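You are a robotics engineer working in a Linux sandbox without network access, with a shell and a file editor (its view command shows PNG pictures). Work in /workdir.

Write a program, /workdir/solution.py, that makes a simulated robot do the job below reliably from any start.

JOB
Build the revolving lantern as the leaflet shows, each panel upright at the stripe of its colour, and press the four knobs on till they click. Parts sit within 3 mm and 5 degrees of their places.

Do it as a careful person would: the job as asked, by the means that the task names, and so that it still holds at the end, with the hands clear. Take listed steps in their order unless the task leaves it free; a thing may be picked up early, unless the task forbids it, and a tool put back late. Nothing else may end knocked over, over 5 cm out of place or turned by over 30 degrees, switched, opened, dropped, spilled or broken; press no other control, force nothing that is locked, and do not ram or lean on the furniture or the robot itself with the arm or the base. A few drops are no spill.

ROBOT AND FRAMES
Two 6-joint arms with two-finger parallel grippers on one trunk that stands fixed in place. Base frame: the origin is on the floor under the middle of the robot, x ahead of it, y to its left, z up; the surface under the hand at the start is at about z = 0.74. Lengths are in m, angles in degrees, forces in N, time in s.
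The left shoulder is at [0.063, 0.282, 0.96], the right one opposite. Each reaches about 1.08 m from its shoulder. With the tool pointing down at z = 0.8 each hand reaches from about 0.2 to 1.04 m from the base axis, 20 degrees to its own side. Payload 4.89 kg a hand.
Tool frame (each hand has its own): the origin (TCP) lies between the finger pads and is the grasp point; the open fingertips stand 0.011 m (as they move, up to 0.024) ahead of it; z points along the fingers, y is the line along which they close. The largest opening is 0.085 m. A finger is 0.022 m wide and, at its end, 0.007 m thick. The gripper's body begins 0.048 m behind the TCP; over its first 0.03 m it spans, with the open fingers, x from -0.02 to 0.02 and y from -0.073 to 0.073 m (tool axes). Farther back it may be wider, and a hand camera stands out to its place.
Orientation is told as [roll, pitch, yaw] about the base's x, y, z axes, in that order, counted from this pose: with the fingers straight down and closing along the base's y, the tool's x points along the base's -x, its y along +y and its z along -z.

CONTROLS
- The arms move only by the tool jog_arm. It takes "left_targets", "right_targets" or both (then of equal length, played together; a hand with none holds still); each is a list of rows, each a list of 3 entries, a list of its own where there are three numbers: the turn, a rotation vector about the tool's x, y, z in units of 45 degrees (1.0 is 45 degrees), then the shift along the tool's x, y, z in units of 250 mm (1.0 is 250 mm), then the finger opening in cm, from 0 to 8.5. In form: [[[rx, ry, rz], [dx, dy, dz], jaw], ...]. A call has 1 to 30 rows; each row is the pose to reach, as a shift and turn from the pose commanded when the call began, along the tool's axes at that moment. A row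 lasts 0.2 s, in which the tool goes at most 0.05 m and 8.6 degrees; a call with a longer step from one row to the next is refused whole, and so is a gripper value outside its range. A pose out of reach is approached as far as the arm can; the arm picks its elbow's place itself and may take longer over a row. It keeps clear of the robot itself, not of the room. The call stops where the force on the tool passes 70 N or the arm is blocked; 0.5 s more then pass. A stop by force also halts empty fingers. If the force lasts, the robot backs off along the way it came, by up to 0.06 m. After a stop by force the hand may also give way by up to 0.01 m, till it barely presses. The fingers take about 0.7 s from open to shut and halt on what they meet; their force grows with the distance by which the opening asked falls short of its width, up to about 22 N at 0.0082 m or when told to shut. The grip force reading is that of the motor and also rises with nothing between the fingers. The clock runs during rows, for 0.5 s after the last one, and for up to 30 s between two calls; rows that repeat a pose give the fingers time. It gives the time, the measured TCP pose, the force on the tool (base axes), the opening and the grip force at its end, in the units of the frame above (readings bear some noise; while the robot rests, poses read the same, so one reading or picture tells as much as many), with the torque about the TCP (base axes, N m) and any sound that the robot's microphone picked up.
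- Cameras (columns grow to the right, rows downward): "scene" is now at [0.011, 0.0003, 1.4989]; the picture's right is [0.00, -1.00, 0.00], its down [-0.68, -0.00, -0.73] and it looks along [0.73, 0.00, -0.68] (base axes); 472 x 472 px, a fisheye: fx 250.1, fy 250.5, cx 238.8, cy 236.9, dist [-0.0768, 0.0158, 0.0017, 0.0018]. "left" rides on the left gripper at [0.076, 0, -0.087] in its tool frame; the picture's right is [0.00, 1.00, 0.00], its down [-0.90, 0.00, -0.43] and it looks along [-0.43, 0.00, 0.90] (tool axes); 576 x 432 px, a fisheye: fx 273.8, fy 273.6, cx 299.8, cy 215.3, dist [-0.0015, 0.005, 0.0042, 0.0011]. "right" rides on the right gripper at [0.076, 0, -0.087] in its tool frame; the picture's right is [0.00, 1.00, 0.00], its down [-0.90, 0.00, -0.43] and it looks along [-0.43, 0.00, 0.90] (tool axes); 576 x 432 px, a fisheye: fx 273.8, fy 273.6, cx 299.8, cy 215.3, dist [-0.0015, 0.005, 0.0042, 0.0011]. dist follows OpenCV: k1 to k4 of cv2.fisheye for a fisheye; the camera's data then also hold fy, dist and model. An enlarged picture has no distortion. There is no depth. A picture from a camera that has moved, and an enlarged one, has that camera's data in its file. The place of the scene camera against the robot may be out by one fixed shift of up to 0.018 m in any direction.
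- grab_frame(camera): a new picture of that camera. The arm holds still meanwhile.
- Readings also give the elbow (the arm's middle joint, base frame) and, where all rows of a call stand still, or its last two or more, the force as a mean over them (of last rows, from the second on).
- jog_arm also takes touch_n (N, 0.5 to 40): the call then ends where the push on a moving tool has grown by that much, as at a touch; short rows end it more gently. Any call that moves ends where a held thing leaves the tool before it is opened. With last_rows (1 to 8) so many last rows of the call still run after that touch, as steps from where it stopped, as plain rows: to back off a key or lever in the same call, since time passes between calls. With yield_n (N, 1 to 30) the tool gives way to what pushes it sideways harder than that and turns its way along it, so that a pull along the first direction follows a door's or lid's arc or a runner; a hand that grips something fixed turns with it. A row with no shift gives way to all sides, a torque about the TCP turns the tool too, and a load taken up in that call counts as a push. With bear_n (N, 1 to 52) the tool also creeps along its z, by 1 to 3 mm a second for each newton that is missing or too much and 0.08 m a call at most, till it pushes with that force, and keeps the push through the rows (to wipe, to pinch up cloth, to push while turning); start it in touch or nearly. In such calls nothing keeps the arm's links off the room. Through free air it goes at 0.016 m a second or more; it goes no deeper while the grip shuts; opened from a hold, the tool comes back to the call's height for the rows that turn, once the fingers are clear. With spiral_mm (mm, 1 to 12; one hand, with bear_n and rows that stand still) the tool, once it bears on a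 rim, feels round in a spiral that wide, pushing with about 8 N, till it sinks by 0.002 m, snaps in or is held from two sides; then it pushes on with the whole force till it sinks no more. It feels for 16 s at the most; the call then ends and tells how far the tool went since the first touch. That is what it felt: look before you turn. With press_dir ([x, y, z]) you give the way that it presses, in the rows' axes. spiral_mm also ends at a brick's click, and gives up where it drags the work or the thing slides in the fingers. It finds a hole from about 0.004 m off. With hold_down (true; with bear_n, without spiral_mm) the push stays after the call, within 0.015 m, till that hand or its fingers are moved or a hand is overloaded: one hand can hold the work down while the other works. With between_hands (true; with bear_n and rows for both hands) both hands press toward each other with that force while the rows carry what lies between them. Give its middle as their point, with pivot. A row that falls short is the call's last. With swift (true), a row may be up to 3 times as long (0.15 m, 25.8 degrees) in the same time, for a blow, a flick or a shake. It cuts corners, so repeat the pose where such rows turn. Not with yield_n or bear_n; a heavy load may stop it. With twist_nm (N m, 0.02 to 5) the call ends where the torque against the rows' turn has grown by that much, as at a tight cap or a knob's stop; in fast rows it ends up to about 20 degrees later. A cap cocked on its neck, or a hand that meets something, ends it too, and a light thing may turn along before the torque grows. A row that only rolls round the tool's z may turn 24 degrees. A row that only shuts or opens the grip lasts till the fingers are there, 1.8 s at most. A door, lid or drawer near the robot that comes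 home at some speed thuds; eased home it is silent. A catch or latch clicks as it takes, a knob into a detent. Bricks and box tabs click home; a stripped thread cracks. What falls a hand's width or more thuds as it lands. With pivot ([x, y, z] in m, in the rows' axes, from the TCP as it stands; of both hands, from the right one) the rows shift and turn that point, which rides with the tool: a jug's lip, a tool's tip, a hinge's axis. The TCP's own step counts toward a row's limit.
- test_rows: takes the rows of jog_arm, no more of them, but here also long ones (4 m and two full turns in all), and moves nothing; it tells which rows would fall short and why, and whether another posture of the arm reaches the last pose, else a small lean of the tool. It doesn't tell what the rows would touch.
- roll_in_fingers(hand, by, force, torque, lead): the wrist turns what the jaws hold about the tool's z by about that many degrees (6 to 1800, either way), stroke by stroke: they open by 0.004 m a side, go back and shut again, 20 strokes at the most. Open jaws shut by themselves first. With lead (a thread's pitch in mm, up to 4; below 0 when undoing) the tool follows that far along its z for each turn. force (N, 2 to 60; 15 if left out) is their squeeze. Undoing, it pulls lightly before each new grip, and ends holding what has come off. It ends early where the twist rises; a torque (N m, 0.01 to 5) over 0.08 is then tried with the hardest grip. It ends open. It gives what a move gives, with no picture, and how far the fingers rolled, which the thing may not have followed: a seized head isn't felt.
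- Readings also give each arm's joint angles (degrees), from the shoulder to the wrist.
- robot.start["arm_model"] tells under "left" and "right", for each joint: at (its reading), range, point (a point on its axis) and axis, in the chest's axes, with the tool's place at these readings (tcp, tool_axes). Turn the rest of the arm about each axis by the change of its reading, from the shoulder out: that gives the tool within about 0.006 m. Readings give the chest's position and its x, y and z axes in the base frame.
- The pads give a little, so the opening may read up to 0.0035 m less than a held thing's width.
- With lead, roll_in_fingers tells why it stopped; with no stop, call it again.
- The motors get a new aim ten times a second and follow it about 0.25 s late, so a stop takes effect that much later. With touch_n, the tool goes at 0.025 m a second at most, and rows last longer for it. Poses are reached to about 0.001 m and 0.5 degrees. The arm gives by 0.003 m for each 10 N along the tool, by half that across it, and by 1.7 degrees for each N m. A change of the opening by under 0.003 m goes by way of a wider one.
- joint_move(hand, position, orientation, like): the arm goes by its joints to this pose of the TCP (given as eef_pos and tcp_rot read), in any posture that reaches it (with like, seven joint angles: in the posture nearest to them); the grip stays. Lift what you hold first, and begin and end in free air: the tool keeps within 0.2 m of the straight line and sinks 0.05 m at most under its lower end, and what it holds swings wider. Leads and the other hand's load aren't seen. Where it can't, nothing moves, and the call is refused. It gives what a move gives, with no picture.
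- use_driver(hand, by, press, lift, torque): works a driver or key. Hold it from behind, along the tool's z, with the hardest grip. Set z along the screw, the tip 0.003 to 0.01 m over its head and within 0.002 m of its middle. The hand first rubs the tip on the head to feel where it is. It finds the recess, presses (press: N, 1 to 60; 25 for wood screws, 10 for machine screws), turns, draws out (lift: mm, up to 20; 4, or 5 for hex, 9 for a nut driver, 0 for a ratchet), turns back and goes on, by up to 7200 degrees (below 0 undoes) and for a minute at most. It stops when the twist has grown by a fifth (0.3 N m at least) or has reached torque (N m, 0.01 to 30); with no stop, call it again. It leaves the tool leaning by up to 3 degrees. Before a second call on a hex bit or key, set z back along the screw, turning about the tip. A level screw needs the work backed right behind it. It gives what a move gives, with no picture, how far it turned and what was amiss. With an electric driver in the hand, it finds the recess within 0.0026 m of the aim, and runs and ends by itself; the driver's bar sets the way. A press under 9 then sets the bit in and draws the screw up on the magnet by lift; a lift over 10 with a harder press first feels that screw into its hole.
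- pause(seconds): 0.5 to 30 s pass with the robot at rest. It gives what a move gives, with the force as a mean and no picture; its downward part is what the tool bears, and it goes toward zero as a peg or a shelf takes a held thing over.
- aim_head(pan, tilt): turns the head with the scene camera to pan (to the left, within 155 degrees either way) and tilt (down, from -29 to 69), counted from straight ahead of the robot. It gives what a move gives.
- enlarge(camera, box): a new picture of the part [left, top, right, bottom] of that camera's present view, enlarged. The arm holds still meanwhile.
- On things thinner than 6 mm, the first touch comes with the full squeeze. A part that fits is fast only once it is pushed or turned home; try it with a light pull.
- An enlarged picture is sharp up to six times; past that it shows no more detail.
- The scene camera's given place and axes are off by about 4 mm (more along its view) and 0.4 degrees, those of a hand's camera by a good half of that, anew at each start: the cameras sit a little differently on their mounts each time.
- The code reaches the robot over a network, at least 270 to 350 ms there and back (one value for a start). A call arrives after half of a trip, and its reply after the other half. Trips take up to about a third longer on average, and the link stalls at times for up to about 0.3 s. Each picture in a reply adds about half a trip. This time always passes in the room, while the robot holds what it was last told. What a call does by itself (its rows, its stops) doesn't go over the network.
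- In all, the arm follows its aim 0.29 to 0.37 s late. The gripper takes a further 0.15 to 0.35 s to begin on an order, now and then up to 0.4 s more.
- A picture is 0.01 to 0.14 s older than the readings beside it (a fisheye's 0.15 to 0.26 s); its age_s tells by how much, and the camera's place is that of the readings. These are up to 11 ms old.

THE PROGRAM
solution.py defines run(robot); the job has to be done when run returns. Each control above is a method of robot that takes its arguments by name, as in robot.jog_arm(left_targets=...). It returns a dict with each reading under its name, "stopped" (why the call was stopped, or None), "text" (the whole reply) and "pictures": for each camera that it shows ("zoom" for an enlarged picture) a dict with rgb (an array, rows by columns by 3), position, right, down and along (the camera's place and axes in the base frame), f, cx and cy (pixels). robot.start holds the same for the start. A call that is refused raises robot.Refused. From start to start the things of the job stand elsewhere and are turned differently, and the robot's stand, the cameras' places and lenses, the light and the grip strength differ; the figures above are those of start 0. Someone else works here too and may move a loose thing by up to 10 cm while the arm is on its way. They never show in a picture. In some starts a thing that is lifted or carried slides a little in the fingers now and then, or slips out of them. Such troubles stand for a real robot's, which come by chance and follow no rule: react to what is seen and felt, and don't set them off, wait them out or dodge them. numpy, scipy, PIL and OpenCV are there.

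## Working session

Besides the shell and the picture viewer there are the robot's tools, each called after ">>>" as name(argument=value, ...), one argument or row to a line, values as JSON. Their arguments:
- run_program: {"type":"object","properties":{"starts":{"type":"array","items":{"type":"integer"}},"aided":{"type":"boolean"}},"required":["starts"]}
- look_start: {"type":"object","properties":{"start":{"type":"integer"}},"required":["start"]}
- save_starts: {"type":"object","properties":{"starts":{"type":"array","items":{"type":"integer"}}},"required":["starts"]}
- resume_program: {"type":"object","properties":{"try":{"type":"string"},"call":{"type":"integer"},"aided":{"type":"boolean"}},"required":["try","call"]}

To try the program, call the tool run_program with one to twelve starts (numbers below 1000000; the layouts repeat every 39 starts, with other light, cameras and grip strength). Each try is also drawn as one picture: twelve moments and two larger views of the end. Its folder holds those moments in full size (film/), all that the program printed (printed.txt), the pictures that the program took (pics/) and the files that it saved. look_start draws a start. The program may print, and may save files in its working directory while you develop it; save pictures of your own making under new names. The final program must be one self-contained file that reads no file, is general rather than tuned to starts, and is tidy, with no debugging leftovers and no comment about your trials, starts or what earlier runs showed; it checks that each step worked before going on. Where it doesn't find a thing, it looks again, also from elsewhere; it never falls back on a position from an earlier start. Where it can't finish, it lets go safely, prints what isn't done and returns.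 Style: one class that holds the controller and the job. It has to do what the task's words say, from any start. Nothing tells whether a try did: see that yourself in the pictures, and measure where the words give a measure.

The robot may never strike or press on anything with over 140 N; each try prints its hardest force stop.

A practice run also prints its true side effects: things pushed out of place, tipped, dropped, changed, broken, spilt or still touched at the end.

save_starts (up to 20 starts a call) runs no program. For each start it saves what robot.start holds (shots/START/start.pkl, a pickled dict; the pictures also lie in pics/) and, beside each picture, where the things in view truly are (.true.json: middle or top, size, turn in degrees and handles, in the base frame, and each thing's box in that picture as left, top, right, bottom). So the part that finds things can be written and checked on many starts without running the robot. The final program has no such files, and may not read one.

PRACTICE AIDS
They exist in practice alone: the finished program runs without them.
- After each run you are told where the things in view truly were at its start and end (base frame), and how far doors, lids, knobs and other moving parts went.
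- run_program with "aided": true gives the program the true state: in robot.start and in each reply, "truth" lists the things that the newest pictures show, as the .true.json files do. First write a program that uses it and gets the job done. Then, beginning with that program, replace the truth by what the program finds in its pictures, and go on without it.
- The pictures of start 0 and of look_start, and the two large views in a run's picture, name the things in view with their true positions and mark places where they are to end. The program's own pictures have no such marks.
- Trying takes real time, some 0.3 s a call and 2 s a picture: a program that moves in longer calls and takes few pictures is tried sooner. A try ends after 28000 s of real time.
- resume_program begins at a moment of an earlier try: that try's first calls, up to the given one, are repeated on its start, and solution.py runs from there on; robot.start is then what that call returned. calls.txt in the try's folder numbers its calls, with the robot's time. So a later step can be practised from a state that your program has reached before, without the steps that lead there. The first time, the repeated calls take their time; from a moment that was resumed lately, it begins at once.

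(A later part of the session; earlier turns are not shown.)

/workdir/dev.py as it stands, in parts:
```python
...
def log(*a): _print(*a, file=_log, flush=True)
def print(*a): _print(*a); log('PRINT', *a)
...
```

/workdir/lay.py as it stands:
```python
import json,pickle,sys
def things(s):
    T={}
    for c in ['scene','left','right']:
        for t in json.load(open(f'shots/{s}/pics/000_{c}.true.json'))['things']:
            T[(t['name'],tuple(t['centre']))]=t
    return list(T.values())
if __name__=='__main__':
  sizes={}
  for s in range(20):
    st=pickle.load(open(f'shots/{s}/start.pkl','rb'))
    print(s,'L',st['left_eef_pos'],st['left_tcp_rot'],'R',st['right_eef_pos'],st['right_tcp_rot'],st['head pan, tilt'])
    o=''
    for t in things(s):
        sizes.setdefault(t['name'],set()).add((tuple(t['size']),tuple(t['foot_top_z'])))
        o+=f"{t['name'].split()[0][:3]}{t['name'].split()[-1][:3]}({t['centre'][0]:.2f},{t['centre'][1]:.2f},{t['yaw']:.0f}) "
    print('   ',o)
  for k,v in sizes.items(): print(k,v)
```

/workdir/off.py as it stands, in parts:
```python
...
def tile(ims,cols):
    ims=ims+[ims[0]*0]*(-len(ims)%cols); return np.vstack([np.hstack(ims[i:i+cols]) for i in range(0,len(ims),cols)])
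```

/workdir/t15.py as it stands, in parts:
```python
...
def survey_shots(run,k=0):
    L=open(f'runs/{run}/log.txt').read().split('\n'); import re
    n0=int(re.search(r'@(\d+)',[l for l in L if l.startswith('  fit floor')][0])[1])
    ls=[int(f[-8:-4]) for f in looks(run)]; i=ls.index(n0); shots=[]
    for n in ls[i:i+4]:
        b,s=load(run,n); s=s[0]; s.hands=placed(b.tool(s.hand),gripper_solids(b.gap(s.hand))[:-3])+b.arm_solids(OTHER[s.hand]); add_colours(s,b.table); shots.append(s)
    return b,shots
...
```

```bash
cd /workdir; cat > ctx.sh <<'E'
#!/bin/bash
# ctx.sh run pattern before after [nth]
grep -vE "^  route|  fit floor" /workdir/runs/$1/log.txt | sed 's/, /,/g; s/STOP stopped in row \([0-9]*\) ([a-z]* hand): the force on the tool changed.*/TOUCH\1/; s/touch_n/tn/; s/np.float64//g' | grep -m${5:-1} -B$3 -A$4 -E "$2" | cut -c1-${W:-200}
E
chmod +x ctx.sh; for s in 3 5 13; do echo "#### $s"; ./ctx.sh 022_start$s "slipped" 12 3; done; for s in 1 8; do echo "#### $s"; ./ctx.sh 022_start$s "missed" 11 0; done
```

```text
#### 3
 plan ['frame'] ('frame','right',array([ 90.,-25.,  0.]),array([-0.065 ,-0.01  , 0.0281]),-90,(2.4)) 0.5s
   j414 t1023.6 l n17  p[0.5603,0.2585,1.0697] r[0.0,-35.0,-42.0] F[-0.3,-0.3,0.1] T[-0.01,-0.01,-0.03] g0.085  
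   j415 t1028.8 r n20  p[0.9887,-0.2194,0.9732] r[0.0,-24.8,49.9] F[0.0,0.9,-0.4] T[-0.02,0.0,-0.02] g0.0849  
   j416 t1031.4 r n8  p[0.9887,-0.2197,0.8366] r[0.0,-24.8,49.9] F[-0.4,0.0,0.7] T[-0.01,0.02,0.01] g0.0849  
  fit frame @418 m0.97 d[-1.09,0.14,0.0,0.0,0.0,-0.05] at[ 1.0637 -0.2304  0.7407] 0.4s
   j419 t1035.6 r n1  p[0.9887,-0.2197,0.8368] r[0.0,-24.8,49.9] F[0.0,0.5,0.0] T[-0.01,-0.01,-0.01] g0.0486  
   j420 t1037.1 r n3  p[0.9912,-0.2144,0.8228] r[0.0,-24.8,49.9] F[-0.8,-0.6,-0.4] T[-0.02,0.0,-0.04] g0.0486  
   j421 t1041.1 r n15 {'tn': 5} p[1.0065,-0.1961,0.7711] r[0.0,-24.8,49.9] F[-0.8,0.2,0.4] T[-0.01,0.0,0.02] g0.0486  
   j422 t1042.7 r n3 {'tn': 3} p[1.0073,-0.1951,0.7685] r[0.0,-24.8,49.9] F[0.4,0.7,-0.4] T[0.02,0.01,-0.01] g0.0486  
   j423 t1045.1 r n1  p[1.0073,-0.1952,0.7686] r[0.0,-24.9,49.9] F[0.1,-0.1,-0.1] T[0.0,-0.1,-0.01] g0.028  
   j424 t1046.9 r n4 {'tn': 15} p[1.0075,-0.1954,0.7799] r[0.1,-24.8,49.9] F[-0.1,-0.4,-1.1] T[0.05,0.05,0.04] g0.028  
   j425 t1050.0 r n12  p[0.9344,-0.1939,0.9349] r[0.0,-25.0,31.1] F[1.3,0.4,-0.1] T[0.05,0.03,0.03] g0.0001  STOP stopped in row 10 (right hand): the held thing left the tool; the commanded pose is no
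PRINT Setback: frame slipped out of the fingers.
   j426 t1052.0 r n4  p[0.934,-0.1928,0.9849] r[-0.1,-25.2,31.3] F[-0.1,0.6,-0.2] T[-0.05,-0.01,0.02] g0.0001  
   j427 t1057.8 r n24  p[0.4985,-0.4982,1.1206] r[0.2,-0.4,-0.1] F[0.3,-0.2,0.0] T[-0.01,-0.01,0.03] g0.0001  
   j428 t1061.8 l n14  p[0.7584,0.4597,1.1389] r[-0.1,-7.9,0.0] F[0.1,0.7,0.0] T[0.0,0.02,0.0] g0.085  
#### 5
 plan ['panel 1'] ('panel 1','left',array([ 90.,-10.,  0.]),array([-0.    ,-0.0166, 0.1257]),180,(4.3)) 1.5s
   j277 t684.8 r n15  p[0.5291,-0.2129,1.0705] r[-0.2,-35.0,41.9] F[0.4,-0.2,0.2] T[0.03,-0.02,0.02] g0.0855  
   j278 t692.1 l n30  p[0.7458,0.1685,0.9736] r[-3.1,-10.4,79.5] F[0.0,1.0,0.1] T[0.0,0.01,-0.03] g0.0849  
   j279 t693.8 l n4  p[0.7448,0.1687,0.9478] r[-3.1,-10.4,79.5] F[0.4,-0.8,0.5] T[0.02,-0.01,0.03] g0.0849  
  fit rack @281 m0.91 d[0.49,0.59,0.0,0.0,0.0,0.11] at[0.7833 0.1913 0.7405] 0.3s
  fit panel 1 @281 m1.00 d[-0.48,-1.04,-0.0,0.0,0.15,-0.39] at[0.7624 0.194  0.7485] 0.4s
   j282 t698.6 l n1  p[0.7448,0.1687,0.9478] r[-3.1,-10.4,79.5] F[-0.3,0.2,-0.4] T[0.03,0.0,0.01] g0.0183  
   j283 t700.2 l n3  p[0.747,0.1703,0.9329] r[-3.1,-10.4,79.0] F[0.7,1.0,-0.1] T[0.02,0.02,0.03] g0.0183  
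   j284 t704.2 l n15 {'tn': 5} p[0.7514,0.1801,0.8766] r[-3.1,-10.4,79.0] F[-0.7,0.0,-0.3] T[-0.01,0.02,0.01] g0.0183  
   j285 t705.8 l n3 {'tn': 3} p[0.7514,0.1801,0.8735] r[-3.1,-10.4,79.0] F[0.1,1.1,-0.2] T[0.0,0.01,0.02] g0.0183  
   j286 t707.3 l n1  p[0.7523,0.18,0.8737] r[-3.4,-10.4,79.2] F[2.7,0.4,-0.2] T[-0.02,-0.17,0.02] g0.004  
   j287 t709.9 l n8 {'tn': 15} p[0.7502,0.1806,0.9036] r[-3.1,-10.4,79.0] F[0.0,-0.2,0.3] T[0.04,-0.02,-0.02] g0.0  
PRINT Setback: panel 1 slipped out of the fingers.
   j288 t711.2 r n15  p[0.5292,-0.2129,1.0705] r[-0.2,-35.0,41.9] F[0.5,0.6,0.5] T[0.0,0.02,0.02] g0.0855  STOP stopped in row 1 (left hand): the held thing left the tool; the commanded pose is now th
PRINT Setback: the right arm was stopped: stopped in row 1 (left hand): the held thing left the tool; the commanded pose is now the measured one.
   j289 t715.3 r n15  p[0.5003,-0.5001,1.121] r[0.1,-0.3,0.0] F[0.3,0.1,0.0] T[0.05,0.0,0.0] g0.0855  
#### 13
 plan ['panel 0'] ('panel 0','left',array([-90.,-10.,  0.]),array([0.    ,0.0166,0.1257]),-180,(2.86)) 1.3s
   j355 t857.0 l n12  p[0.6971,0.2646,0.9737] r[3.1,-10.2,-77.2] F[-0.1,-0.1,0.6] T[-0.02,0.0,-0.01] g0.0852  
   j356 t858.8 l n4  p[0.6968,0.2645,0.9479] r[3.1,-10.2,-77.2] F[0.5,-0.2,0.2] T[0.03,0.04,0.03] g0.0852  
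  fit rack @358 m0.99 d[0.32,0.02,-0.0,0.0,0.0,-0.07] at[0.7773 0.2545 0.7408] 0.3s
  fit panel 0 @358 m0.97 d[0.29,0.45,-0.0,0.0,-0.23,0.03] at[0.7162 0.2404 0.7489] 0.3s
   j359 t863.3 l n1  p[0.6967,0.2645,0.948] r[3.1,-10.2,-77.2] F[0.5,0.2,0.0] T[-0.02,-0.04,0.04] g0.0177  
   j360 t864.9 l n3  p[0.6983,0.2635,0.9331] r[3.7,-9.8,-77.3] F[-0.2,-0.6,0.0] T[0.01,0.0,0.0] g0.0177  
   j361 t868.8 l n15 {'tn': 5} p[0.7048,0.2537,0.8776] r[3.7,-9.8,-77.3] F[0.4,0.2,-0.2] T[0.0,0.0,-0.02] g0.0177  
   j362 t870.6 l n4 {'tn': 3} p[0.7048,0.2548,0.8745] r[3.7,-9.8,-77.3] F[-0.3,-0.5,-0.2] T[0.0,0.0,-0.01] g0.0177  
   j363 t872.4 l n1  p[0.7048,0.2548,0.8745] r[3.7,-9.8,-77.3] F[-0.4,0.6,-0.2] T[-0.01,-0.01,-0.01] g0.004  
   j364 t874.9 l n8 {'tn': 15} p[0.7019,0.2534,0.9034] r[3.7,-9.8,-77.3] F[-0.2,0.5,0.1] T[0.01,-0.02,-0.01] g0.004  
   j365 t877.6 l n10  p[0.7048,0.2559,1.0571] r[3.7,-9.8,-77.2] F[0.5,0.3,-0.1] T[-0.01,0.03,-0.01] g0.0002  STOP stopped in row 9 (left hand): the held thing left the tool; the commanded pose is now 
PRINT Setback: panel 0 slipped out of the fingers.
   j366 t882.0 r n16  p[0.5003,-0.4998,1.1216] r[-0.1,-0.2,0.1] F[0.1,-0.3,-0.3] T[0.02,0.01,0.02] g0.0851  
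   j367 t885.1 l n4  p[0.665,0.2558,1.0584] r[3.7,-9.8,-77.3] F[0.5,-0.4,-0.4] T[-0.01,-0.01,0.0] g0.0002  
   j368 t889.9 l n19  p[0.7182,0.3291,1.1435] r[0.1,-8.5,-3.0] F[-0.7,-0.4,-0.3] T[-0.03,0.01,0.02] g0.0002  
#### 1
   j120 t334.8 l n20  p[0.9664,0.1684,0.9702] r[-0.1,-25.0,0.0] F[-0.2,-0.2,0.4] T[-0.04,0.0,-0.03] g0.0851  
   j121 t336.7 l n5  p[0.9664,0.1677,0.9053] r[-0.1,-25.0,0.0] F[-0.6,0.2,-0.2] T[0.03,0.03,-0.03] g0.0851  
  fit drum @123 m0.85 d[0.03,1.47,0.0,0.0,0.0,0.0] at[1.006  0.1687 0.7396] 0.5s
   j124 t340.9 l n1  p[0.9665,0.1677,0.9054] r[-0.1,-25.0,0.0] F[0.7,1.3,-0.5] T[-0.02,0.04,0.0] g0.0342  
   j125 t342.5 l n3  p[0.9733,0.1701,0.8911] r[-0.1,-25.0,0.0] F[0.6,-0.2,-0.2] T[0.02,-0.01,0.01] g0.0342  
   j126 t346.5 l n15 {'tn': 5} p[0.9967,0.171,0.8392] r[-0.1,-25.0,0.0] F[0.5,-0.2,0.1] T[0.01,0.01,0.0] g0.0342  
   j127 t348.1 l n3 {'tn': 3} p[0.9982,0.1687,0.8379] r[-0.1,-25.0,0.0] F[0.0,0.4,0.4] T[0.04,-0.02,0.04] g0.0342  
   j128 t349.7 l n1  p[0.9983,0.1687,0.8379] r[-0.1,-25.0,0.0] F[-0.2,0.6,0.5] T[0.01,0.0,-0.02] g0.0  
   j129 t351.5 l n1  p[0.9983,0.1687,0.8379] r[-0.1,-25.0,0.0] F[0.0,0.2,0.0] T[0.04,-0.02,0.02] g0.0341  
   j130 t354.4 l n9 {'tn': 8} p[0.9826,0.1693,0.8696] r[-0.1,-25.0,0.0] F[0.5,0.0,0.3] T[-0.01,-0.01,-0.02] g0.0341  
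   j131 t356.1 l n4  p[0.9664,0.1699,0.906] r[-0.1,-25.0,0.0] F[-0.4,0.1,0.1] T[0.03,-0.01,-0.01] g0.0341  
PRINT Setback: the fingers missed drum.
#### 8
   j120 t333.5 l n20  p[0.9735,0.3279,0.9678] r[-0.1,-10.0,0.1] F[-0.5,-1.0,0.8] T[0.02,-0.01,0.0] g0.0851  
   j121 t335.5 l n5  p[0.9738,0.3279,0.9111] r[-0.1,-10.0,0.1] F[-0.7,-0.2,-0.1] T[-0.02,0.02,0.0] g0.0851  
  fit drum @123 m0.93 d[1.38,1.14,0.0,0.0,0.0,0.0] at[0.9906 0.3282 0.7396] 0.4s
   j124 t339.6 l n1  p[0.9738,0.3276,0.9104] r[-0.1,-10.0,0.1] F[0.5,-0.5,0.2] T[0.03,-0.01,0.0] g0.0335  
   j125 t341.1 l n3  p[0.9776,0.3293,0.8958] r[-0.1,-10.0,0.1] F[-0.2,0.5,0.2] T[-0.02,0.03,-0.01] g0.0335  
   j126 t345.1 l n15 {'tn': 5} p[0.9866,0.3288,0.8394] r[-0.1,-10.0,0.1] F[-0.7,1.5,0.4] T[0.0,-0.03,0.0] g0.0335  
   j127 t346.6 l n3 {'tn': 3} p[0.9876,0.3292,0.8371] r[-0.1,-10.0,0.1] F[0.6,0.1,-0.4] T[0.0,0.0,0.01] g0.0335  
   j128 t348.4 l n1  p[0.9876,0.3292,0.8371] r[-0.1,-10.0,0.1] F[0.3,-1.2,1.2] T[0.03,-0.01,0.0] g0.0001  
   j129 t350.1 l n1  p[0.9876,0.3292,0.8371] r[-0.1,-10.0,0.1] F[-1.6,0.4,0.2] T[0.0,-0.01,-0.01] g0.034  
   j130 t352.9 l n9 {'tn': 8} p[0.9815,0.3289,0.8711] r[-0.1,-10.0,0.1] F[1.0,0.9,-0.4] T[-0.01,0.0,0.01] g0.034  
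   j131 t354.7 l n4  p[0.9743,0.3294,0.9112] r[-0.1,-10.0,0.1] F[-0.2,0.1,-0.7] T[-0.02,0.01,0.02] g0.034  
PRINT Setback: the fingers missed drum.
```

```bash
cd /workdir && for s in 1 8; do echo "#### $s"; grep -E "fit drum|missed" runs/022_start$s/log.txt | cut -c1-130 | head -9; done; echo; grep -E "fit frame|slipped" runs/022_start3/log.txt | cut -c1-130 | tail -12;  ./ctx.sh 022_start5 "right arm was stopped" 0 200 | grep -E "panel 1|PRINT|tn|n1 " | head -30; ls runs/022_start13/film runs/022_start5/film
```

```text
#### 1
  fit drum @56 m0.00 d[0.0, 0.0, 0.0, 0.0, 0.0, 0.0] at[0. 0. 0.] 0.1s
  fit drum @56 m0.75 d[-2.04, 3.24, 0.0, 0.0, 0.0, 0.0] at[1.006  0.1672 0.7396] 1.3s
  fit drum @56 m0.34 d[-1.55, -9.01, 0.0, 0.0, 0.0, 0.0] at[0.9794 0.197  0.7396] 1.3s
  fit drum @123 m0.85 d[0.03, 1.47, 0.0, 0.0, 0.0, 0.0] at[1.006  0.1687 0.7396] 0.5s
PRINT Setback: the fingers missed drum.
  fit drum @137 m0.26 d[-11.81, -1.18, 0.0, 0.0, 0.0, 0.0] at[0.9942 0.1675 0.7396] 1.4s
  fit drum @137 m0.76 d[-2.6, 2.69, 0.0, 0.0, 0.0, 0.0] at[1.0084 0.2447 0.7396] 1.4s
  fit drum @137 m0.25 d[6.08, -11.12, 0.0, 0.0, 0.0, 0.0] at[0.9901 0.2729 0.7396] 1.4s
  fit drum @152 m0.92 d[1.5, 1.88, 0.0, 0.0, 0.0, 0.0] at[1.0099 0.2466 0.7396] 0.4s
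#### 8
  fit drum @56 m0.00 d[0.0, 0.0, 0.0, 0.0, 0.0, 0.0] at[0. 0. 0.] 0.1s
  fit drum @56 m0.70 d[-0.81, 1.08, 0.0, 0.0, 0.0, 0.0] at[0.9892 0.3271 0.7396] 1.3s
  fit drum @123 m0.93 d[1.38, 1.14, 0.0, 0.0, 0.0, 0.0] at[0.9906 0.3282 0.7396] 0.4s
PRINT Setback: the fingers missed drum.
  fit drum @137 m0.27 d[-1.68, 3.96, 0.0, 0.0, 0.0, 0.0] at[0.9889 0.3322 0.7396] 1.2s
  fit drum @137 m0.73 d[-3.52, 1.64, 0.0, 0.0, 0.0, 0.0] at[0.9985 0.4116 0.7396] 1.2s
  fit drum @152 m0.95 d[1.74, 1.75, 0.0, 0.0, 0.0, 0.0] at[1.0002 0.4134 0.7396] 0.4s
  fit drum @163 m0.86 d[0.65, 0.32, -0.36, -0.47, -0.82, 0.06] at[0.7681 0.0798 0.8993] 0.9s
  fit drum @167 m0.90 d[-1.92, 0.68, 1.42, 0.13, 1.09, -0.11] at[0.7671 0.081  0.8834] 0.7s

  fit frame @52 m0.00 d[0.0, 0.0, 0.0, 0.0, 0.0, 0.0] at[0. 0. 0.] 0.1s
  fit frame @52 m0.95 d[-0.98, 0.19, 0.0, 0.0, 0.0, 1.83] at[ 1.0644 -0.2312  0.7407] 1.2s
  fit frame @418 m0.97 d[-1.09, 0.14, 0.0, 0.0, 0.0, -0.05] at[ 1.0637 -0.2304  0.7407] 0.4s
PRINT Setback: frame slipped out of the fingers.
  fit frame @430 m0.15 d[-9.38, 0.72, -0.0, 0.0, 0.0, -0.43] at[ 0.9723 -0.236   0.9068] 1.0s
  fit frame @430 m0.94 d[-0.01, 0.92, 0.0, 0.0, 0.0, 1.64] at[ 1.0434 -0.2343  0.7407] 1.1s
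  fit frame @430 m0.19 d[-1.19, -7.2, 0.0, 0.0, 0.0, 4.85] at[ 0.9448 -0.3197  0.7407] 1.1s
  fit frame @430 m0.24 d[7.6, -3.73, 0.0, 0.0, 0.0, 4.72] at[ 1.1274 -0.3331  0.7407] 1.3s
  fit frame @446 m0.99 d[0.38, 1.13, 0.0, 0.0, 0.0, -0.0] at[ 1.0428 -0.2333  0.7407] 0.5s
  fit frame @458 m0.90 d[1.31, -0.12, 1.5, -0.1, -0.33, -0.06] at[0.776  0.064  0.9423] 0.9s
  fit frame @462 m0.91 d[-0.15, -0.05, 0.4, 0.07, 0.11, 0.04] at[0.7774 0.0641 0.9288] 0.8s
  fit frame @473 m0.94 d[0.15, -0.24, -0.31, 0.04, 0.38, -0.29] at[0.7771 0.0643 0.9025] 0.6s
PRINT Setback: the right arm was stopped: stopped in row 1 (left hand): the held thing left the tool; the commanded pose is now the measured one.
   j292 t726.5 l n1  p[0.7612,0.4597,1.1413] r[0.1,-7.9,-0.1] F[0.6,0.3,0.4] T[0.02,0.03,0.03] g0.0852  
  fit panel 1 @294 m0.80 d[0.83,0.45,0.01,-0.01,-5.37,-0.14] at[0.7612 0.1967 0.7782] 0.8s
 plan ['panel 1'] ('panel 1','left',array([ 90.,-10.,  0.]),array([-0.    ,-0.0166, 0.1257]),180,(2.96)) 1.5s
  fit panel 1 @308 m0.71 d[0.22,-0.05,-0.0,0.0,0.51,0.18] at[0.7614 0.1966 0.7783] 0.3s
   j309 t779.2 l n1  p[0.7259,0.1731,0.9747] r[-8.6,-10.4,79.8] F[-1.0,0.6,0.3] T[-0.01,0.01,0.01] g0.0185  
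   j311 t784.7 l n15 {'tn': 5} p[0.7407,0.1832,0.9058] r[-8.0,-10.4,79.7] F[0.3,0.5,0.4] T[0.0,0.02,0.0] g0.0185  
   j312 t786.5 l n4 {'tn': 3} p[0.7405,0.1834,0.9023] r[-8.0,-10.4,79.7] F[-0.5,0.3,0.5] T[0.01,0.0,-0.02] g0.0185  
   j313 t788.0 l n1  p[0.7407,0.1845,0.9026] r[-8.1,-10.4,79.7] F[-1.3,-0.2,0.3] T[-0.01,-0.01,0.01] g0.0002  
   j314 t789.6 l n1  p[0.7406,0.1845,0.9025] r[-8.1,-10.4,79.7] F[0.0,0.9,-0.4] T[0.01,0.03,0.0] g0.018  
   j315 t792.3 l n9 {'tn': 8} p[0.7347,0.1785,0.9364] r[-8.1,-10.4,79.7] F[-0.6,-0.8,0.9] T[-0.01,0.01,-0.01] g0.018  
PRINT Setback: the fingers missed panel 1.
   j319 t805.3 l n1  p[0.7612,0.46,1.1412] r[0.2,-7.6,0.2] F[-0.2,-0.4,0.1] T[-0.01,0.0,-0.01] g0.0853  
  fit panel 1 @321 m0.78 d[-0.14,0.2,-0.02,-0.0,-0.75,-0.07] at[0.7613 0.1968 0.7782] 0.5s
 plan ['panel 1'] ('panel 1','left',array([ 90.,-10.,  0.]),array([-0.    ,-0.0166, 0.1257]),180,(2.96)) 1.2s
  fit panel 1 @335 m0.67 d[0.04,-1.44,-0.0,-0.0,0.72,0.03] at[0.761  0.1954 0.7782] 0.3s
   j336 t856.3 l n1  p[0.7256,0.1727,0.9753] r[-8.7,-10.3,79.9] F[0.1,-0.8,-0.5] T[-0.02,0.0,0.03] g0.0181  
   j338 t861.8 l n15 {'tn': 5} p[0.7399,0.182,0.9049] r[-8.2,-10.3,79.8] F[0.3,-0.4,0.4] T[0.01,0.0,-0.02] g0.0181  
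   j339 t863.3 l n3 {'tn': 3} p[0.7403,0.182,0.9022] r[-8.2,-10.3,79.8] F[0.0,0.6,0.0] T[-0.01,-0.01,0.0] g0.0181  
   j340 t865.0 l n1  p[0.7402,0.182,0.9023] r[-7.7,-10.3,79.7] F[0.0,0.0,-0.7] T[-0.01,0.01,-0.03] g0.0  
   j341 t866.8 l n1  p[0.7402,0.182,0.9023] r[-7.7,-10.3,79.7] F[0.4,-0.2,-0.6] T[0.0,-0.01,0.03] g0.0179  
   j342 t869.5 l n9 {'tn': 8} p[0.7346,0.1773,0.937] r[-7.7,-10.3,79.7] F[0.6,0.6,0.5] T[0.0,0.05,-0.03] g0.0179  
PRINT Setback: the fingers missed panel 1.
   j346 t882.8 l n1  p[0.7601,0.4598,1.142] r[0.3,-8.0,0.1] F[0.0,0.5,-0.6] T[0.01,-0.01,-0.01] g0.0848  
  fit panel 1 @348 m0.80 d[0.05,0.45,-0.02,-0.0,-0.57,-0.09] at[0.7612 0.1958 0.7782] 0.7s
 plan ['panel 1'] ('panel 1','left',array([ 90.,-10.,  0.]),array([-0.    ,-0.0166, 0.1257]),180,(2.96)) 1.4s
  fit panel 1 @362 m0.69 d[-1.28,-2.37,-0.01,0.01,1.16,-0.09] at[0.7594 0.1938 0.778 ] 0.3s
   j363 t935.5 l n1  p[0.7262,0.1715,0.9757] r[-8.7,-10.3,79.7] F[-0.1,0.7,0.3] T[0.0,0.03,0.01] g0.0185  
   j365 t941.0 l n15 {'tn': 5} p[0.7395,0.18,0.9053] r[-7.5,-10.2,79.4] F[0.4,-0.1,-0.7] T[-0.02,0.0,0.0] g0.0185  
   j366 t942.7 l n3 {'tn': 3} p[0.7405,0.1803,0.9019] r[-7.5,-10.2,79.4] F[0.2,-0.2,0.5] T[0.01,-0.01,-0.01] g0.0185  
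runs/022_start13/film:
00_0s.png
01_27s.png
02_59s.png
03_103s.png
04_141s.png
05_219s.png
06_283s.png
07_354s.png
08_440s.png
09_607s.png
10_754s.png
11_920s.png

runs/022_start5/film:
00_0s.png
01_27s.png
02_69s.png
03_99s.png
04_137s.png
05_246s.png
06_309s.png
07_433s.png
08_538s.png
09_664s.png
10_926s.png
11_1010s.png
```

```bash
cd /workdir && python sm.py $(ls runs | grep ^022) | grep -E "####|\[[a-z]|T[0-9.]+ T[0-9.]+ T[0-9.]+ T|VX" | sed 's/\[floor m0.00[^]]*\]//g' | grep -E "####|\[[a-z]|T[0-9.]+ T[0-9.]+ T[0-9.]+ T|VX" | cut -c1-260
```

```text
#### 022_start1
yellow panel@375: l-10 c2.83 [panel 0 m0.94 -4,0,7,-0,3,-0] T3 V(0.5,-0.4,0.0)
frame@448: r0 c0.97 [floor m0.50 0,-0,0,0,0,-0] V(0.1,0.8,0.3)
#### 022_start10
green-blue p@165: r-10 c1.77 T2.5 T3 T4.5 T6.0 V(-0.3,0.0,0.2)
blue panel@289: l-10 c4.2 [rack m0.95 5,0,0,0,0,-0] T3 V(-0.5,0.1,0.0)
yellow panel@356: l-10 c2.74 T3 [panel 0 m1.00 0,0,-4,0,0,-0] V(0.1,0.1,0.0)
#### 022_start11
#### 022_start12
yellow-green@448: l-10 c2.03  [knob 2 m0.89 4,0,-1,-0,-2,0]  T3 <snap>  V(-0.4,-0.6,1.5)
#### 022_start13
drum@120: l-25 c2.63 [drum m0.88 -2,-0,5,0,1,-0] T3 T4.5 V(-0.1,-0.2,0.0)
green-blue p@155: r-18 c2.17 T2.5 T3 T4.5 T6.0 T7.5 V(-0.6,-0.1,0.3)
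yellow-green@189: r10 c1.86 [post 2 m0.84 1,-0,4,0,0,-0] T2.5 T3 T4.5 T6.0 T7.5 V(0.3,-0.1,0.2)
#### 022_start3
drum@115: l-10 c1.85 [drum m0.92 0,-0,4,-0,1,0] T3 V(-0.2,0.7,0.0)
yellow-green@183: r-10 c2.06 [post 0 m0.65 2,0,7,-0,-0,0] [post 0 m0.75 2,0,11,-0,1,0] [post 0 m0.82 1,0,4,-0,-0,-0] T2.5 [post 0 m0.83 1,0,4,0,-0,-0] T3 V(-0.0,-0.2,0.5)
floor@595: l-18 c0.69 [floor m0.96 -1,-8,0,0,0,0] !!The lantern is built.
#### 022_start4
green-blue p@150: r-18 c2.18 T2.5 T3 T4.5 T6.0 V(0.4,-0.2,0.1)
blue panel@275: l-10 c4.14 [panel 1 m0.96 -4,0,-0,-0,0,-0] T3 V(1.4,0.6,0.0)
#### 022_start5
drum@117: l-18 c2.59 [drum m0.85 -1,-0,3,-0,1,0] T3 T4.5 V(0.1,0.7,0.0)
#### 022_start6
rack@66: l0 c1.67 [rack m0.97 4,-0,0,0,0,-0]
candle@100: r10 c2.44 [candle m0.88 4,0,0,-1,-2,-0] T3 V(-0.4,-0.1,0.0)
yellow-green@457: l-10 c1.98  [knob 2 m0.90 4,0,-1,-0,-3,0]  T3 <snap>  V(-1.4,-1.2,1.4)
#### 022_start7
#### 022_start8
yellow panel@372: l-10 c2.7 T3 [panel 0 m1.00 0,-0,-4,-0,0,-0] V(0.3,-0.2,0.0)
yellow-green@472: l-10 c2.0  [knob 3 m0.79 3,0,-1,0,-3,-0]  T3 <snap>  V(0.2,-0.7,0.8)
#### 022_start9
rack@66: l0 c1.66 [rack m0.98 -5,0,0,0,0,0] [rack m0.96 6,-0,0,0,0,0]
candle@100: r10 c2.43 [candle m0.93 2,0,3,-0,-2,-0] T3 V(0.5,0.0,0.0)
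green panel@335: l-10 c5.11 [rack m0.93 -3,-1,0,0,0,0] T3 V(-0.2,0.3,0.0)
yellow panel@369: l-10 c2.97 [panel 0 m1.00 -1,-0,-0,0,-5,1] [panel 0 m0.93 -1,1,5,-0,2,-0] V(0.7,-1.0,0.0)
```

```bash
cd /workdir && ./ctx.sh 022_start3 "MOUNT yellow-green post" 0 42 | tail -34 | cut -c1-170; ls runs/022_start3/fit_0{19,20,21}*post*
```

```text
   j191 t518.4 r n3 {'tn': 3} p[0.8021,-0.221,0.8929] r[0.3,-10.0,-70.3] F[-0.3,-0.2,0.0] T[0.0,0.01,0.02] g0.032  
   j192 t520.0 r n1  p[0.8021,-0.221,0.8928] r[-0.2,-9.8,-70.2] F[0.2,-0.4,0.5] T[-0.01,-0.01,0.0] g0.018  
   j193 t522.6 r n8 {'tn': 15} p[0.8018,-0.2212,0.924] r[-0.2,-9.8,-70.2] F[-0.4,0.8,0.1] T[0.02,0.0,0.0] g0.018  
   j194 t526.2 r n10  p[0.8026,-0.2212,1.1033] r[-0.2,-9.8,-70.2] F[0.1,0.0,0.0] T[-0.01,-0.01,0.01] g0.018  
   j195 t530.4 r n16  p[0.824,-0.0577,1.1129] r[0.0,-10.1,-11.8] F[-0.4,0.3,0.1] T[-0.02,0.0,-0.01] g0.018  
   j196 t536.3 r n25  p[0.8437,-0.0022,0.9343] r[0.2,-10.0,90.7] F[-0.4,0.2,-0.1] T[-0.01,0.0,0.02] g0.018  
  fit post 0 @198 m0.65 d[1.88,0.36,7.27,-0.23,-0.07,0.07] at[ 0.8421 -0.0014  0.7851] 0.6s
  fit post 0 @198 m0.75 d[1.62,0.35,10.57,-0.07,1.49,0.17] at[ 0.8425 -0.0044  0.7819] 0.7s
   j200 t543.3 r n3  p[0.8431,-0.002,0.9302] r[-0.1,-11.4,90.8] F[-0.6,-1.6,0.1] T[-0.1,0.03,0.01] g0.018  
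  fit post 0 @202 m0.82 d[1.09,0.09,3.8,-0.08,-0.34,-0.03] at[0.8425 0.0005 0.7739] 0.8s
   j204 t549.6 r n3  p[0.8443,-0.0017,0.9304] r[-0.1,-11.6,90.8] F[-0.5,0.3,-0.1] T[-0.06,0.0,-0.01] g0.018  
   j205 t551.3 r n9 {'tn': 2.5} p[0.8437,-0.0016,0.929] r[-0.1,-11.4,90.8] F[0.8,-0.5,0.2] T[-0.05,-0.01,-0.01] g0.018  TOUCH4
   j206 t552.7 r n2 {'tn': 15} p[0.8439,-0.0014,0.934] r[-0.1,-11.4,90.8] F[0.0,0.1,-0.8] T[0.0,0.01,0.0] g0.018  
  fit post 0 @208 m0.83 d[1.25,0.22,4.05,0.02,-0.46,-0.12] at[0.8431 0.0014 0.7732] 0.8s
   j210 t559.4 r n3  p[0.8439,-0.0001,0.9349] r[-0.2,-10.5,91.2] F[0.6,0.2,-1.2] T[0.0,0.02,0.03] g0.018  
   j211 t562.2 r n9 {'tn': 2.5} p[0.8435,-0.0,0.9268] r[-0.1,-10.6,91.2] F[-0.1,-0.5,0.3] T[0.04,0.07,0.0] g0.018  
   j212 t564.1 r n5 {'tn': 3} p[0.8435,-0.0,0.9141] r[-0.2,-10.6,91.2] F[-0.2,-0.2,0.8] T[0.0,0.02,-0.01] g0.018  
   j213 t566.2 r n8 {'tn': 3} p[0.8435,-0.0001,0.9118] r[-0.2,-10.6,91.2] F[0.4,0.1,0.1] T[-0.03,0.01,-0.05] g0.018  TOUCH6
   j214 t568.0 r n1  p[0.8435,-0.0001,0.9118] r[-0.2,-10.6,91.2] F[0.7,0.7,-0.9] T[0.01,-0.02,0.04] g0.0266  
   j215 t570.8 r n9 {'tn': 8} p[0.8436,-0.0062,0.9457] r[-0.2,-10.6,91.2] F[0.2,-0.1,-0.8] T[-0.02,0.02,-0.03] g0.0266  
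   j216 t572.5 r n4  p[0.8439,-0.0134,0.9853] r[-0.2,-10.6,91.2] F[0.5,0.2,-0.1] T[0.01,0.03,-0.02] g0.0266  
   j217 t574.5 r n1  p[0.8439,-0.0133,0.9853] r[-0.2,-10.6,91.2] F[-0.5,0.3,0.2] T[0.0,-0.03,-0.01] g0.0852  
  fit post 0 @219 m0.89 d[0.12,0.12,-0.08,-0.0,-0.23,0.5] at[0.843  0.001  0.7511] 0.8s
 VERIFY post 0 True [-0.02,-0.24,0.47,-0.06,-0.13,0.68]
== MOUNT blue-red post call 220 t575.9
 plan ['post 1','post 2'] ('post 2','right',array([180.,  0.,  0.]),array([0.    ,0.    ,0.1402]),0,(1.81)) 0.8s
   j221 t583.0 r n8  p[0.7661,-0.1232,0.9674] r[-0.4,0.2,108.3] F[-0.1,0.9,-0.4] T[0.04,0.03,0.02] g0.0852  
  fit post block @223 m1.00 d[0.22,-0.51,0.0,0.0,0.0,-0.03] at[ 0.7759 -0.1481  0.7407] 0.4s
  fit post 2 @223 m0.94 d[-0.58,-0.56,-0.0,-0.26,0.37,0.49] at[ 0.767  -0.123   0.7516] 0.5s
   j224 t587.8 r n1  p[0.7661,-0.1231,0.9673] r[-0.4,0.2,108.3] F[0.0,0.2,0.9] T[0.0,-0.02,-0.02] g0.0316  
   j225 t589.4 r n3  p[0.7665,-0.124,0.9513] r[-0.1,-0.4,108.7] F[-0.3,0.4,-0.2] T[-0.02,0.0,0.01] g0.0316  
   j226 t593.5 r n15 {'tn': 5} p[0.767,-0.124,0.8942] r[-0.1,-0.3,108.7] F[0.2,-0.7,-0.1] T[0.0,0.02,0.01] g0.0316  
   j227 t595.0 r n3 {'tn': 3} p[0.7671,-0.1239,0.8914] r[-0.1,-0.3,108.7] F[-0.6,0.0,0.3] T[0.02,-0.02,-0.03] g0.0316  
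   j228 t596.6 r n1  p[0.7671,-0.1239,0.8914] r[-0.1,-0.3,108.7] F[0.3,0.9,0.4] T[0.01,0.0,-0.01] g0.018  
runs/022_start3/fit_0198_post0.jpg
runs/022_start3/fit_0202_post0.jpg
runs/022_start3/fit_0208_post0.jpg
runs/022_start3/fit_0219_post0.jpg
```

```bash
cd /workdir && ./ctx.sh 022_start13 "MOUNT green-blue post" 0 70 | grep -vE "n1 |n15 " | cut -c1-170 | sed -n '9,70p' | awk 'NR<=21 || NR>=34'
```

```text
   j165 t431.7 r n8 {'tn': 15} p[0.7605,-0.1739,0.925] r[-0.2,-17.4,81.3] F[-0.1,-0.4,-0.3] T[0.01,-0.01,0.03] g0.0176  
   j166 t434.9 r n10  p[0.7611,-0.1742,1.1041] r[-0.2,-17.4,81.3] F[-0.3,-0.5,0.3] T[0.01,0.02,0.01] g0.0176  
   j167 t439.9 r n20  p[0.7877,0.0986,1.1057] r[-0.2,-17.9,1.6] F[-0.4,-0.7,0.1] T[-0.03,0.0,0.03] g0.0176  
   j168 t442.7 r n9  p[0.8269,0.099,0.934] r[-0.2,-17.9,1.6] F[0.8,0.8,-0.2] T[0.02,-0.05,0.0] g0.0176  
  fit post 3 @170 m0.84 d[1.47,0.29,0.41,-0.03,-0.23,0.08] at[0.8282 0.0991 0.7909] 0.7s
   j172 t449.2 r n3  p[0.8296,0.0992,0.9199] r[-0.2,-17.9,1.6] F[-0.1,-0.3,-0.7] T[0.01,-0.03,0.03] g0.0176  
  fit post 3 @174 m0.87 d[0.47,-0.05,-0.02,0.05,-0.05,0.08] at[0.8304 0.099  0.7765] 0.8s
   j176 t455.8 r n3  p[0.8293,0.0986,0.9169] r[-0.2,-17.9,1.6] F[0.0,-0.5,0.0] T[-0.03,-0.03,-0.01] g0.0176  
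   j177 t458.3 r n8 {'tn': 2.5} p[0.8284,0.0985,0.9119] r[-0.2,-17.9,1.6] F[-0.1,-0.9,-0.3] T[-0.01,-0.03,0.02] g0.0176  TOUCH8
   j178 t459.6 r n5 {'tn': 3} p[0.8282,0.0983,0.9116] r[-0.3,-17.8,1.6] F[-0.3,-0.5,-0.4] T[-0.06,0.01,0.0] g0.0176  TOUCH2
   j179 t461.1 r n8 {'tn': 4.5} p[0.8281,0.0982,0.9116] r[-0.2,-17.9,1.6] F[0.7,-1.5,0.8] T[-0.03,0.02,-0.01] g0.0176  TOUCH3
   j180 t462.9 r n8 {'tn': 6.0} p[0.8282,0.0979,0.9111] r[-0.2,-17.8,1.6] F[-0.1,0.5,-0.5] T[0.02,-0.03,0.0] g0.0176  TOUCH5
   j181 t465.3 r n7 {'tn': 7.5} p[0.8286,0.0984,0.8991] r[-0.4,-17.8,1.6] F[0.3,-1.8,0.2] T[-0.15,0.05,-0.02] g0.0176  
   j182 t467.9 r n10 {'tn': 7.5} p[0.8285,0.0979,0.8942] r[-0.1,-17.9,1.5] F[0.7,-1.4,1.9] T[-0.17,-0.01,-0.01] g0.0176  TOUCH9
   j184 t472.2 r n9 {'tn': 8} p[0.8174,0.0968,0.9288] r[-0.1,-17.9,1.5] F[-0.1,-0.1,0.0] T[-0.02,0.0,-0.01] g0.0258  
   j185 t474.0 r n4  p[0.8062,0.0964,0.9669] r[-0.1,-17.9,1.5] F[0.5,0.5,-0.5] T[0.0,-0.04,0.06] g0.0258  
  fit post 3 @188 m0.92 d[0.17,0.26,0.29,-0.03,0.02,-0.31] at[0.8295 0.0977 0.7511] 0.8s
 VERIFY post 3 True [-0.59,-0.06,0.28,0.03,0.2,-0.49]
== MOUNT yellow-green post call 189 t477.1
 plan ['post 0','post 1','post 2'] ('post 2','right',array([180., 10.,  0.]),array([-0.0012, 0.    , 0.1417]),0,(1.86)) 0.8s
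   j190 t487.1 r n21  p[0.7558,-0.2118,0.9666] r[0.1,10.2,81.7] F[0.2,-0.1,0.5] T[-0.02,-0.01,-0.05] g0.0851  
   j210 t531.3 r n9 {'tn': 2.5} p[0.833,-0.034,0.9147] r[-0.1,9.9,-88.5] F[0.2,-0.3,0.5] T[-0.1,-0.03,0.03] g0.0179  TOUCH9
   j211 t532.7 r n5 {'tn': 3} p[0.833,-0.0337,0.9146] r[-0.1,9.8,-88.5] F[-0.5,-0.6,-0.4] T[-0.13,-0.01,0.0] g0.0179  TOUCH3
   j212 t534.3 r n8 {'tn': 4.5} p[0.8329,-0.0342,0.9144] r[-0.1,9.9,-88.5] F[0.7,-1.1,1.3] T[-0.1,-0.06,-0.03] g0.0179  TOUCH4
   j213 t535.9 r n8 {'tn': 6.0} p[0.8328,-0.0341,0.9144] r[-0.1,9.8,-88.5] F[0.2,-0.7,0.3] T[-0.13,-0.02,0.03] g0.0179  TOUCH4
   j214 t537.6 r n8 {'tn': 7.5} p[0.8328,-0.034,0.9146] r[-0.1,9.9,-88.5] F[-0.2,-0.5,0.9] T[-0.05,-0.02,-0.02] g0.0179  TOUCH4
   j215 t540.1 r n8 {'tn': 9.0} p[0.8334,-0.0339,0.8984] r[-0.3,9.8,-88.6] F[-1.9,-1.7,0.0] T[-0.12,0.08,0.02] g0.0179  
   j217 t544.5 r n9 {'tn': 8} p[0.8332,-0.0399,0.9344] r[0.2,9.8,-88.5] F[-0.2,1.0,-0.4] T[-0.03,0.04,0.01] g0.026  
   j218 t546.2 r n4  p[0.8323,-0.0447,0.9719] r[0.2,9.8,-88.5] F[0.7,0.2,-0.1] T[-0.02,0.04,0.0] g0.026  
  fit post 2 @221 m0.91 d[-0.14,-0.09,-1.44,-0.43,-0.15,0.17] at[ 0.8325 -0.0319  0.7511] 0.7s
 VERIFY post 2 True [0.29,-0.12,0.21,-0.0,-0.12,0.25]
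== MOUNT blue-red post call 222 t549.3
 plan ['post 0','post 1'] ('post 1','right',array([180.,  0.,  0.]),array([0.    ,0.    ,0.1402]),0,(1.67)) 0.7s
   j223 t560.9 r n30  p[0.7549,-0.2473,0.9662] r[-0.1,1.6,60.2] F[0.4,0.1,0.5] T[-0.05,-0.01,-0.02] g0.085  
   j224 t563.8 r n10  p[0.7444,-0.2763,0.9664] r[-0.1,0.4,81.3] F[-0.6,-0.2,1.0] T[0.01,0.0,-0.03] g0.085  
  fit post block @226 m1.00 d[-0.24,0.44,0.0,0.0,0.0,-0.01] at[ 0.7495 -0.251   0.7408] 0.3s
  fit post 1 @226 m0.93 d[-0.42,-0.27,-0.0,-0.11,0.1,-0.78] at[ 0.7454 -0.2768  0.7518] 0.5s
   j228 t570.1 r n3  p[0.7441,-0.2764,0.9511] r[-0.1,0.4,80.8] F[-0.6,-0.7,1.0] T[-0.05,-0.02,0.0] g0.032  
   j230 t575.6 r n3 {'tn': 3} p[0.7451,-0.2765,0.8915] r[-0.1,0.4,80.8] F[0.1,1.0,-0.1] T[-0.01,0.02,0.03] g0.032  
```

```bash
cd /workdir && cat > t17.py <<'E'
from t15 import *
b,shots=survey_shots('022_start9'); ims=[s.image[:,:,::-1].astype(np.uint8) for s in shots]; print(ims[0].shape)
cv2.imwrite('v.png',tile(ims,2))
E
python t17.py
```

```text
(576, 576, 3)
```

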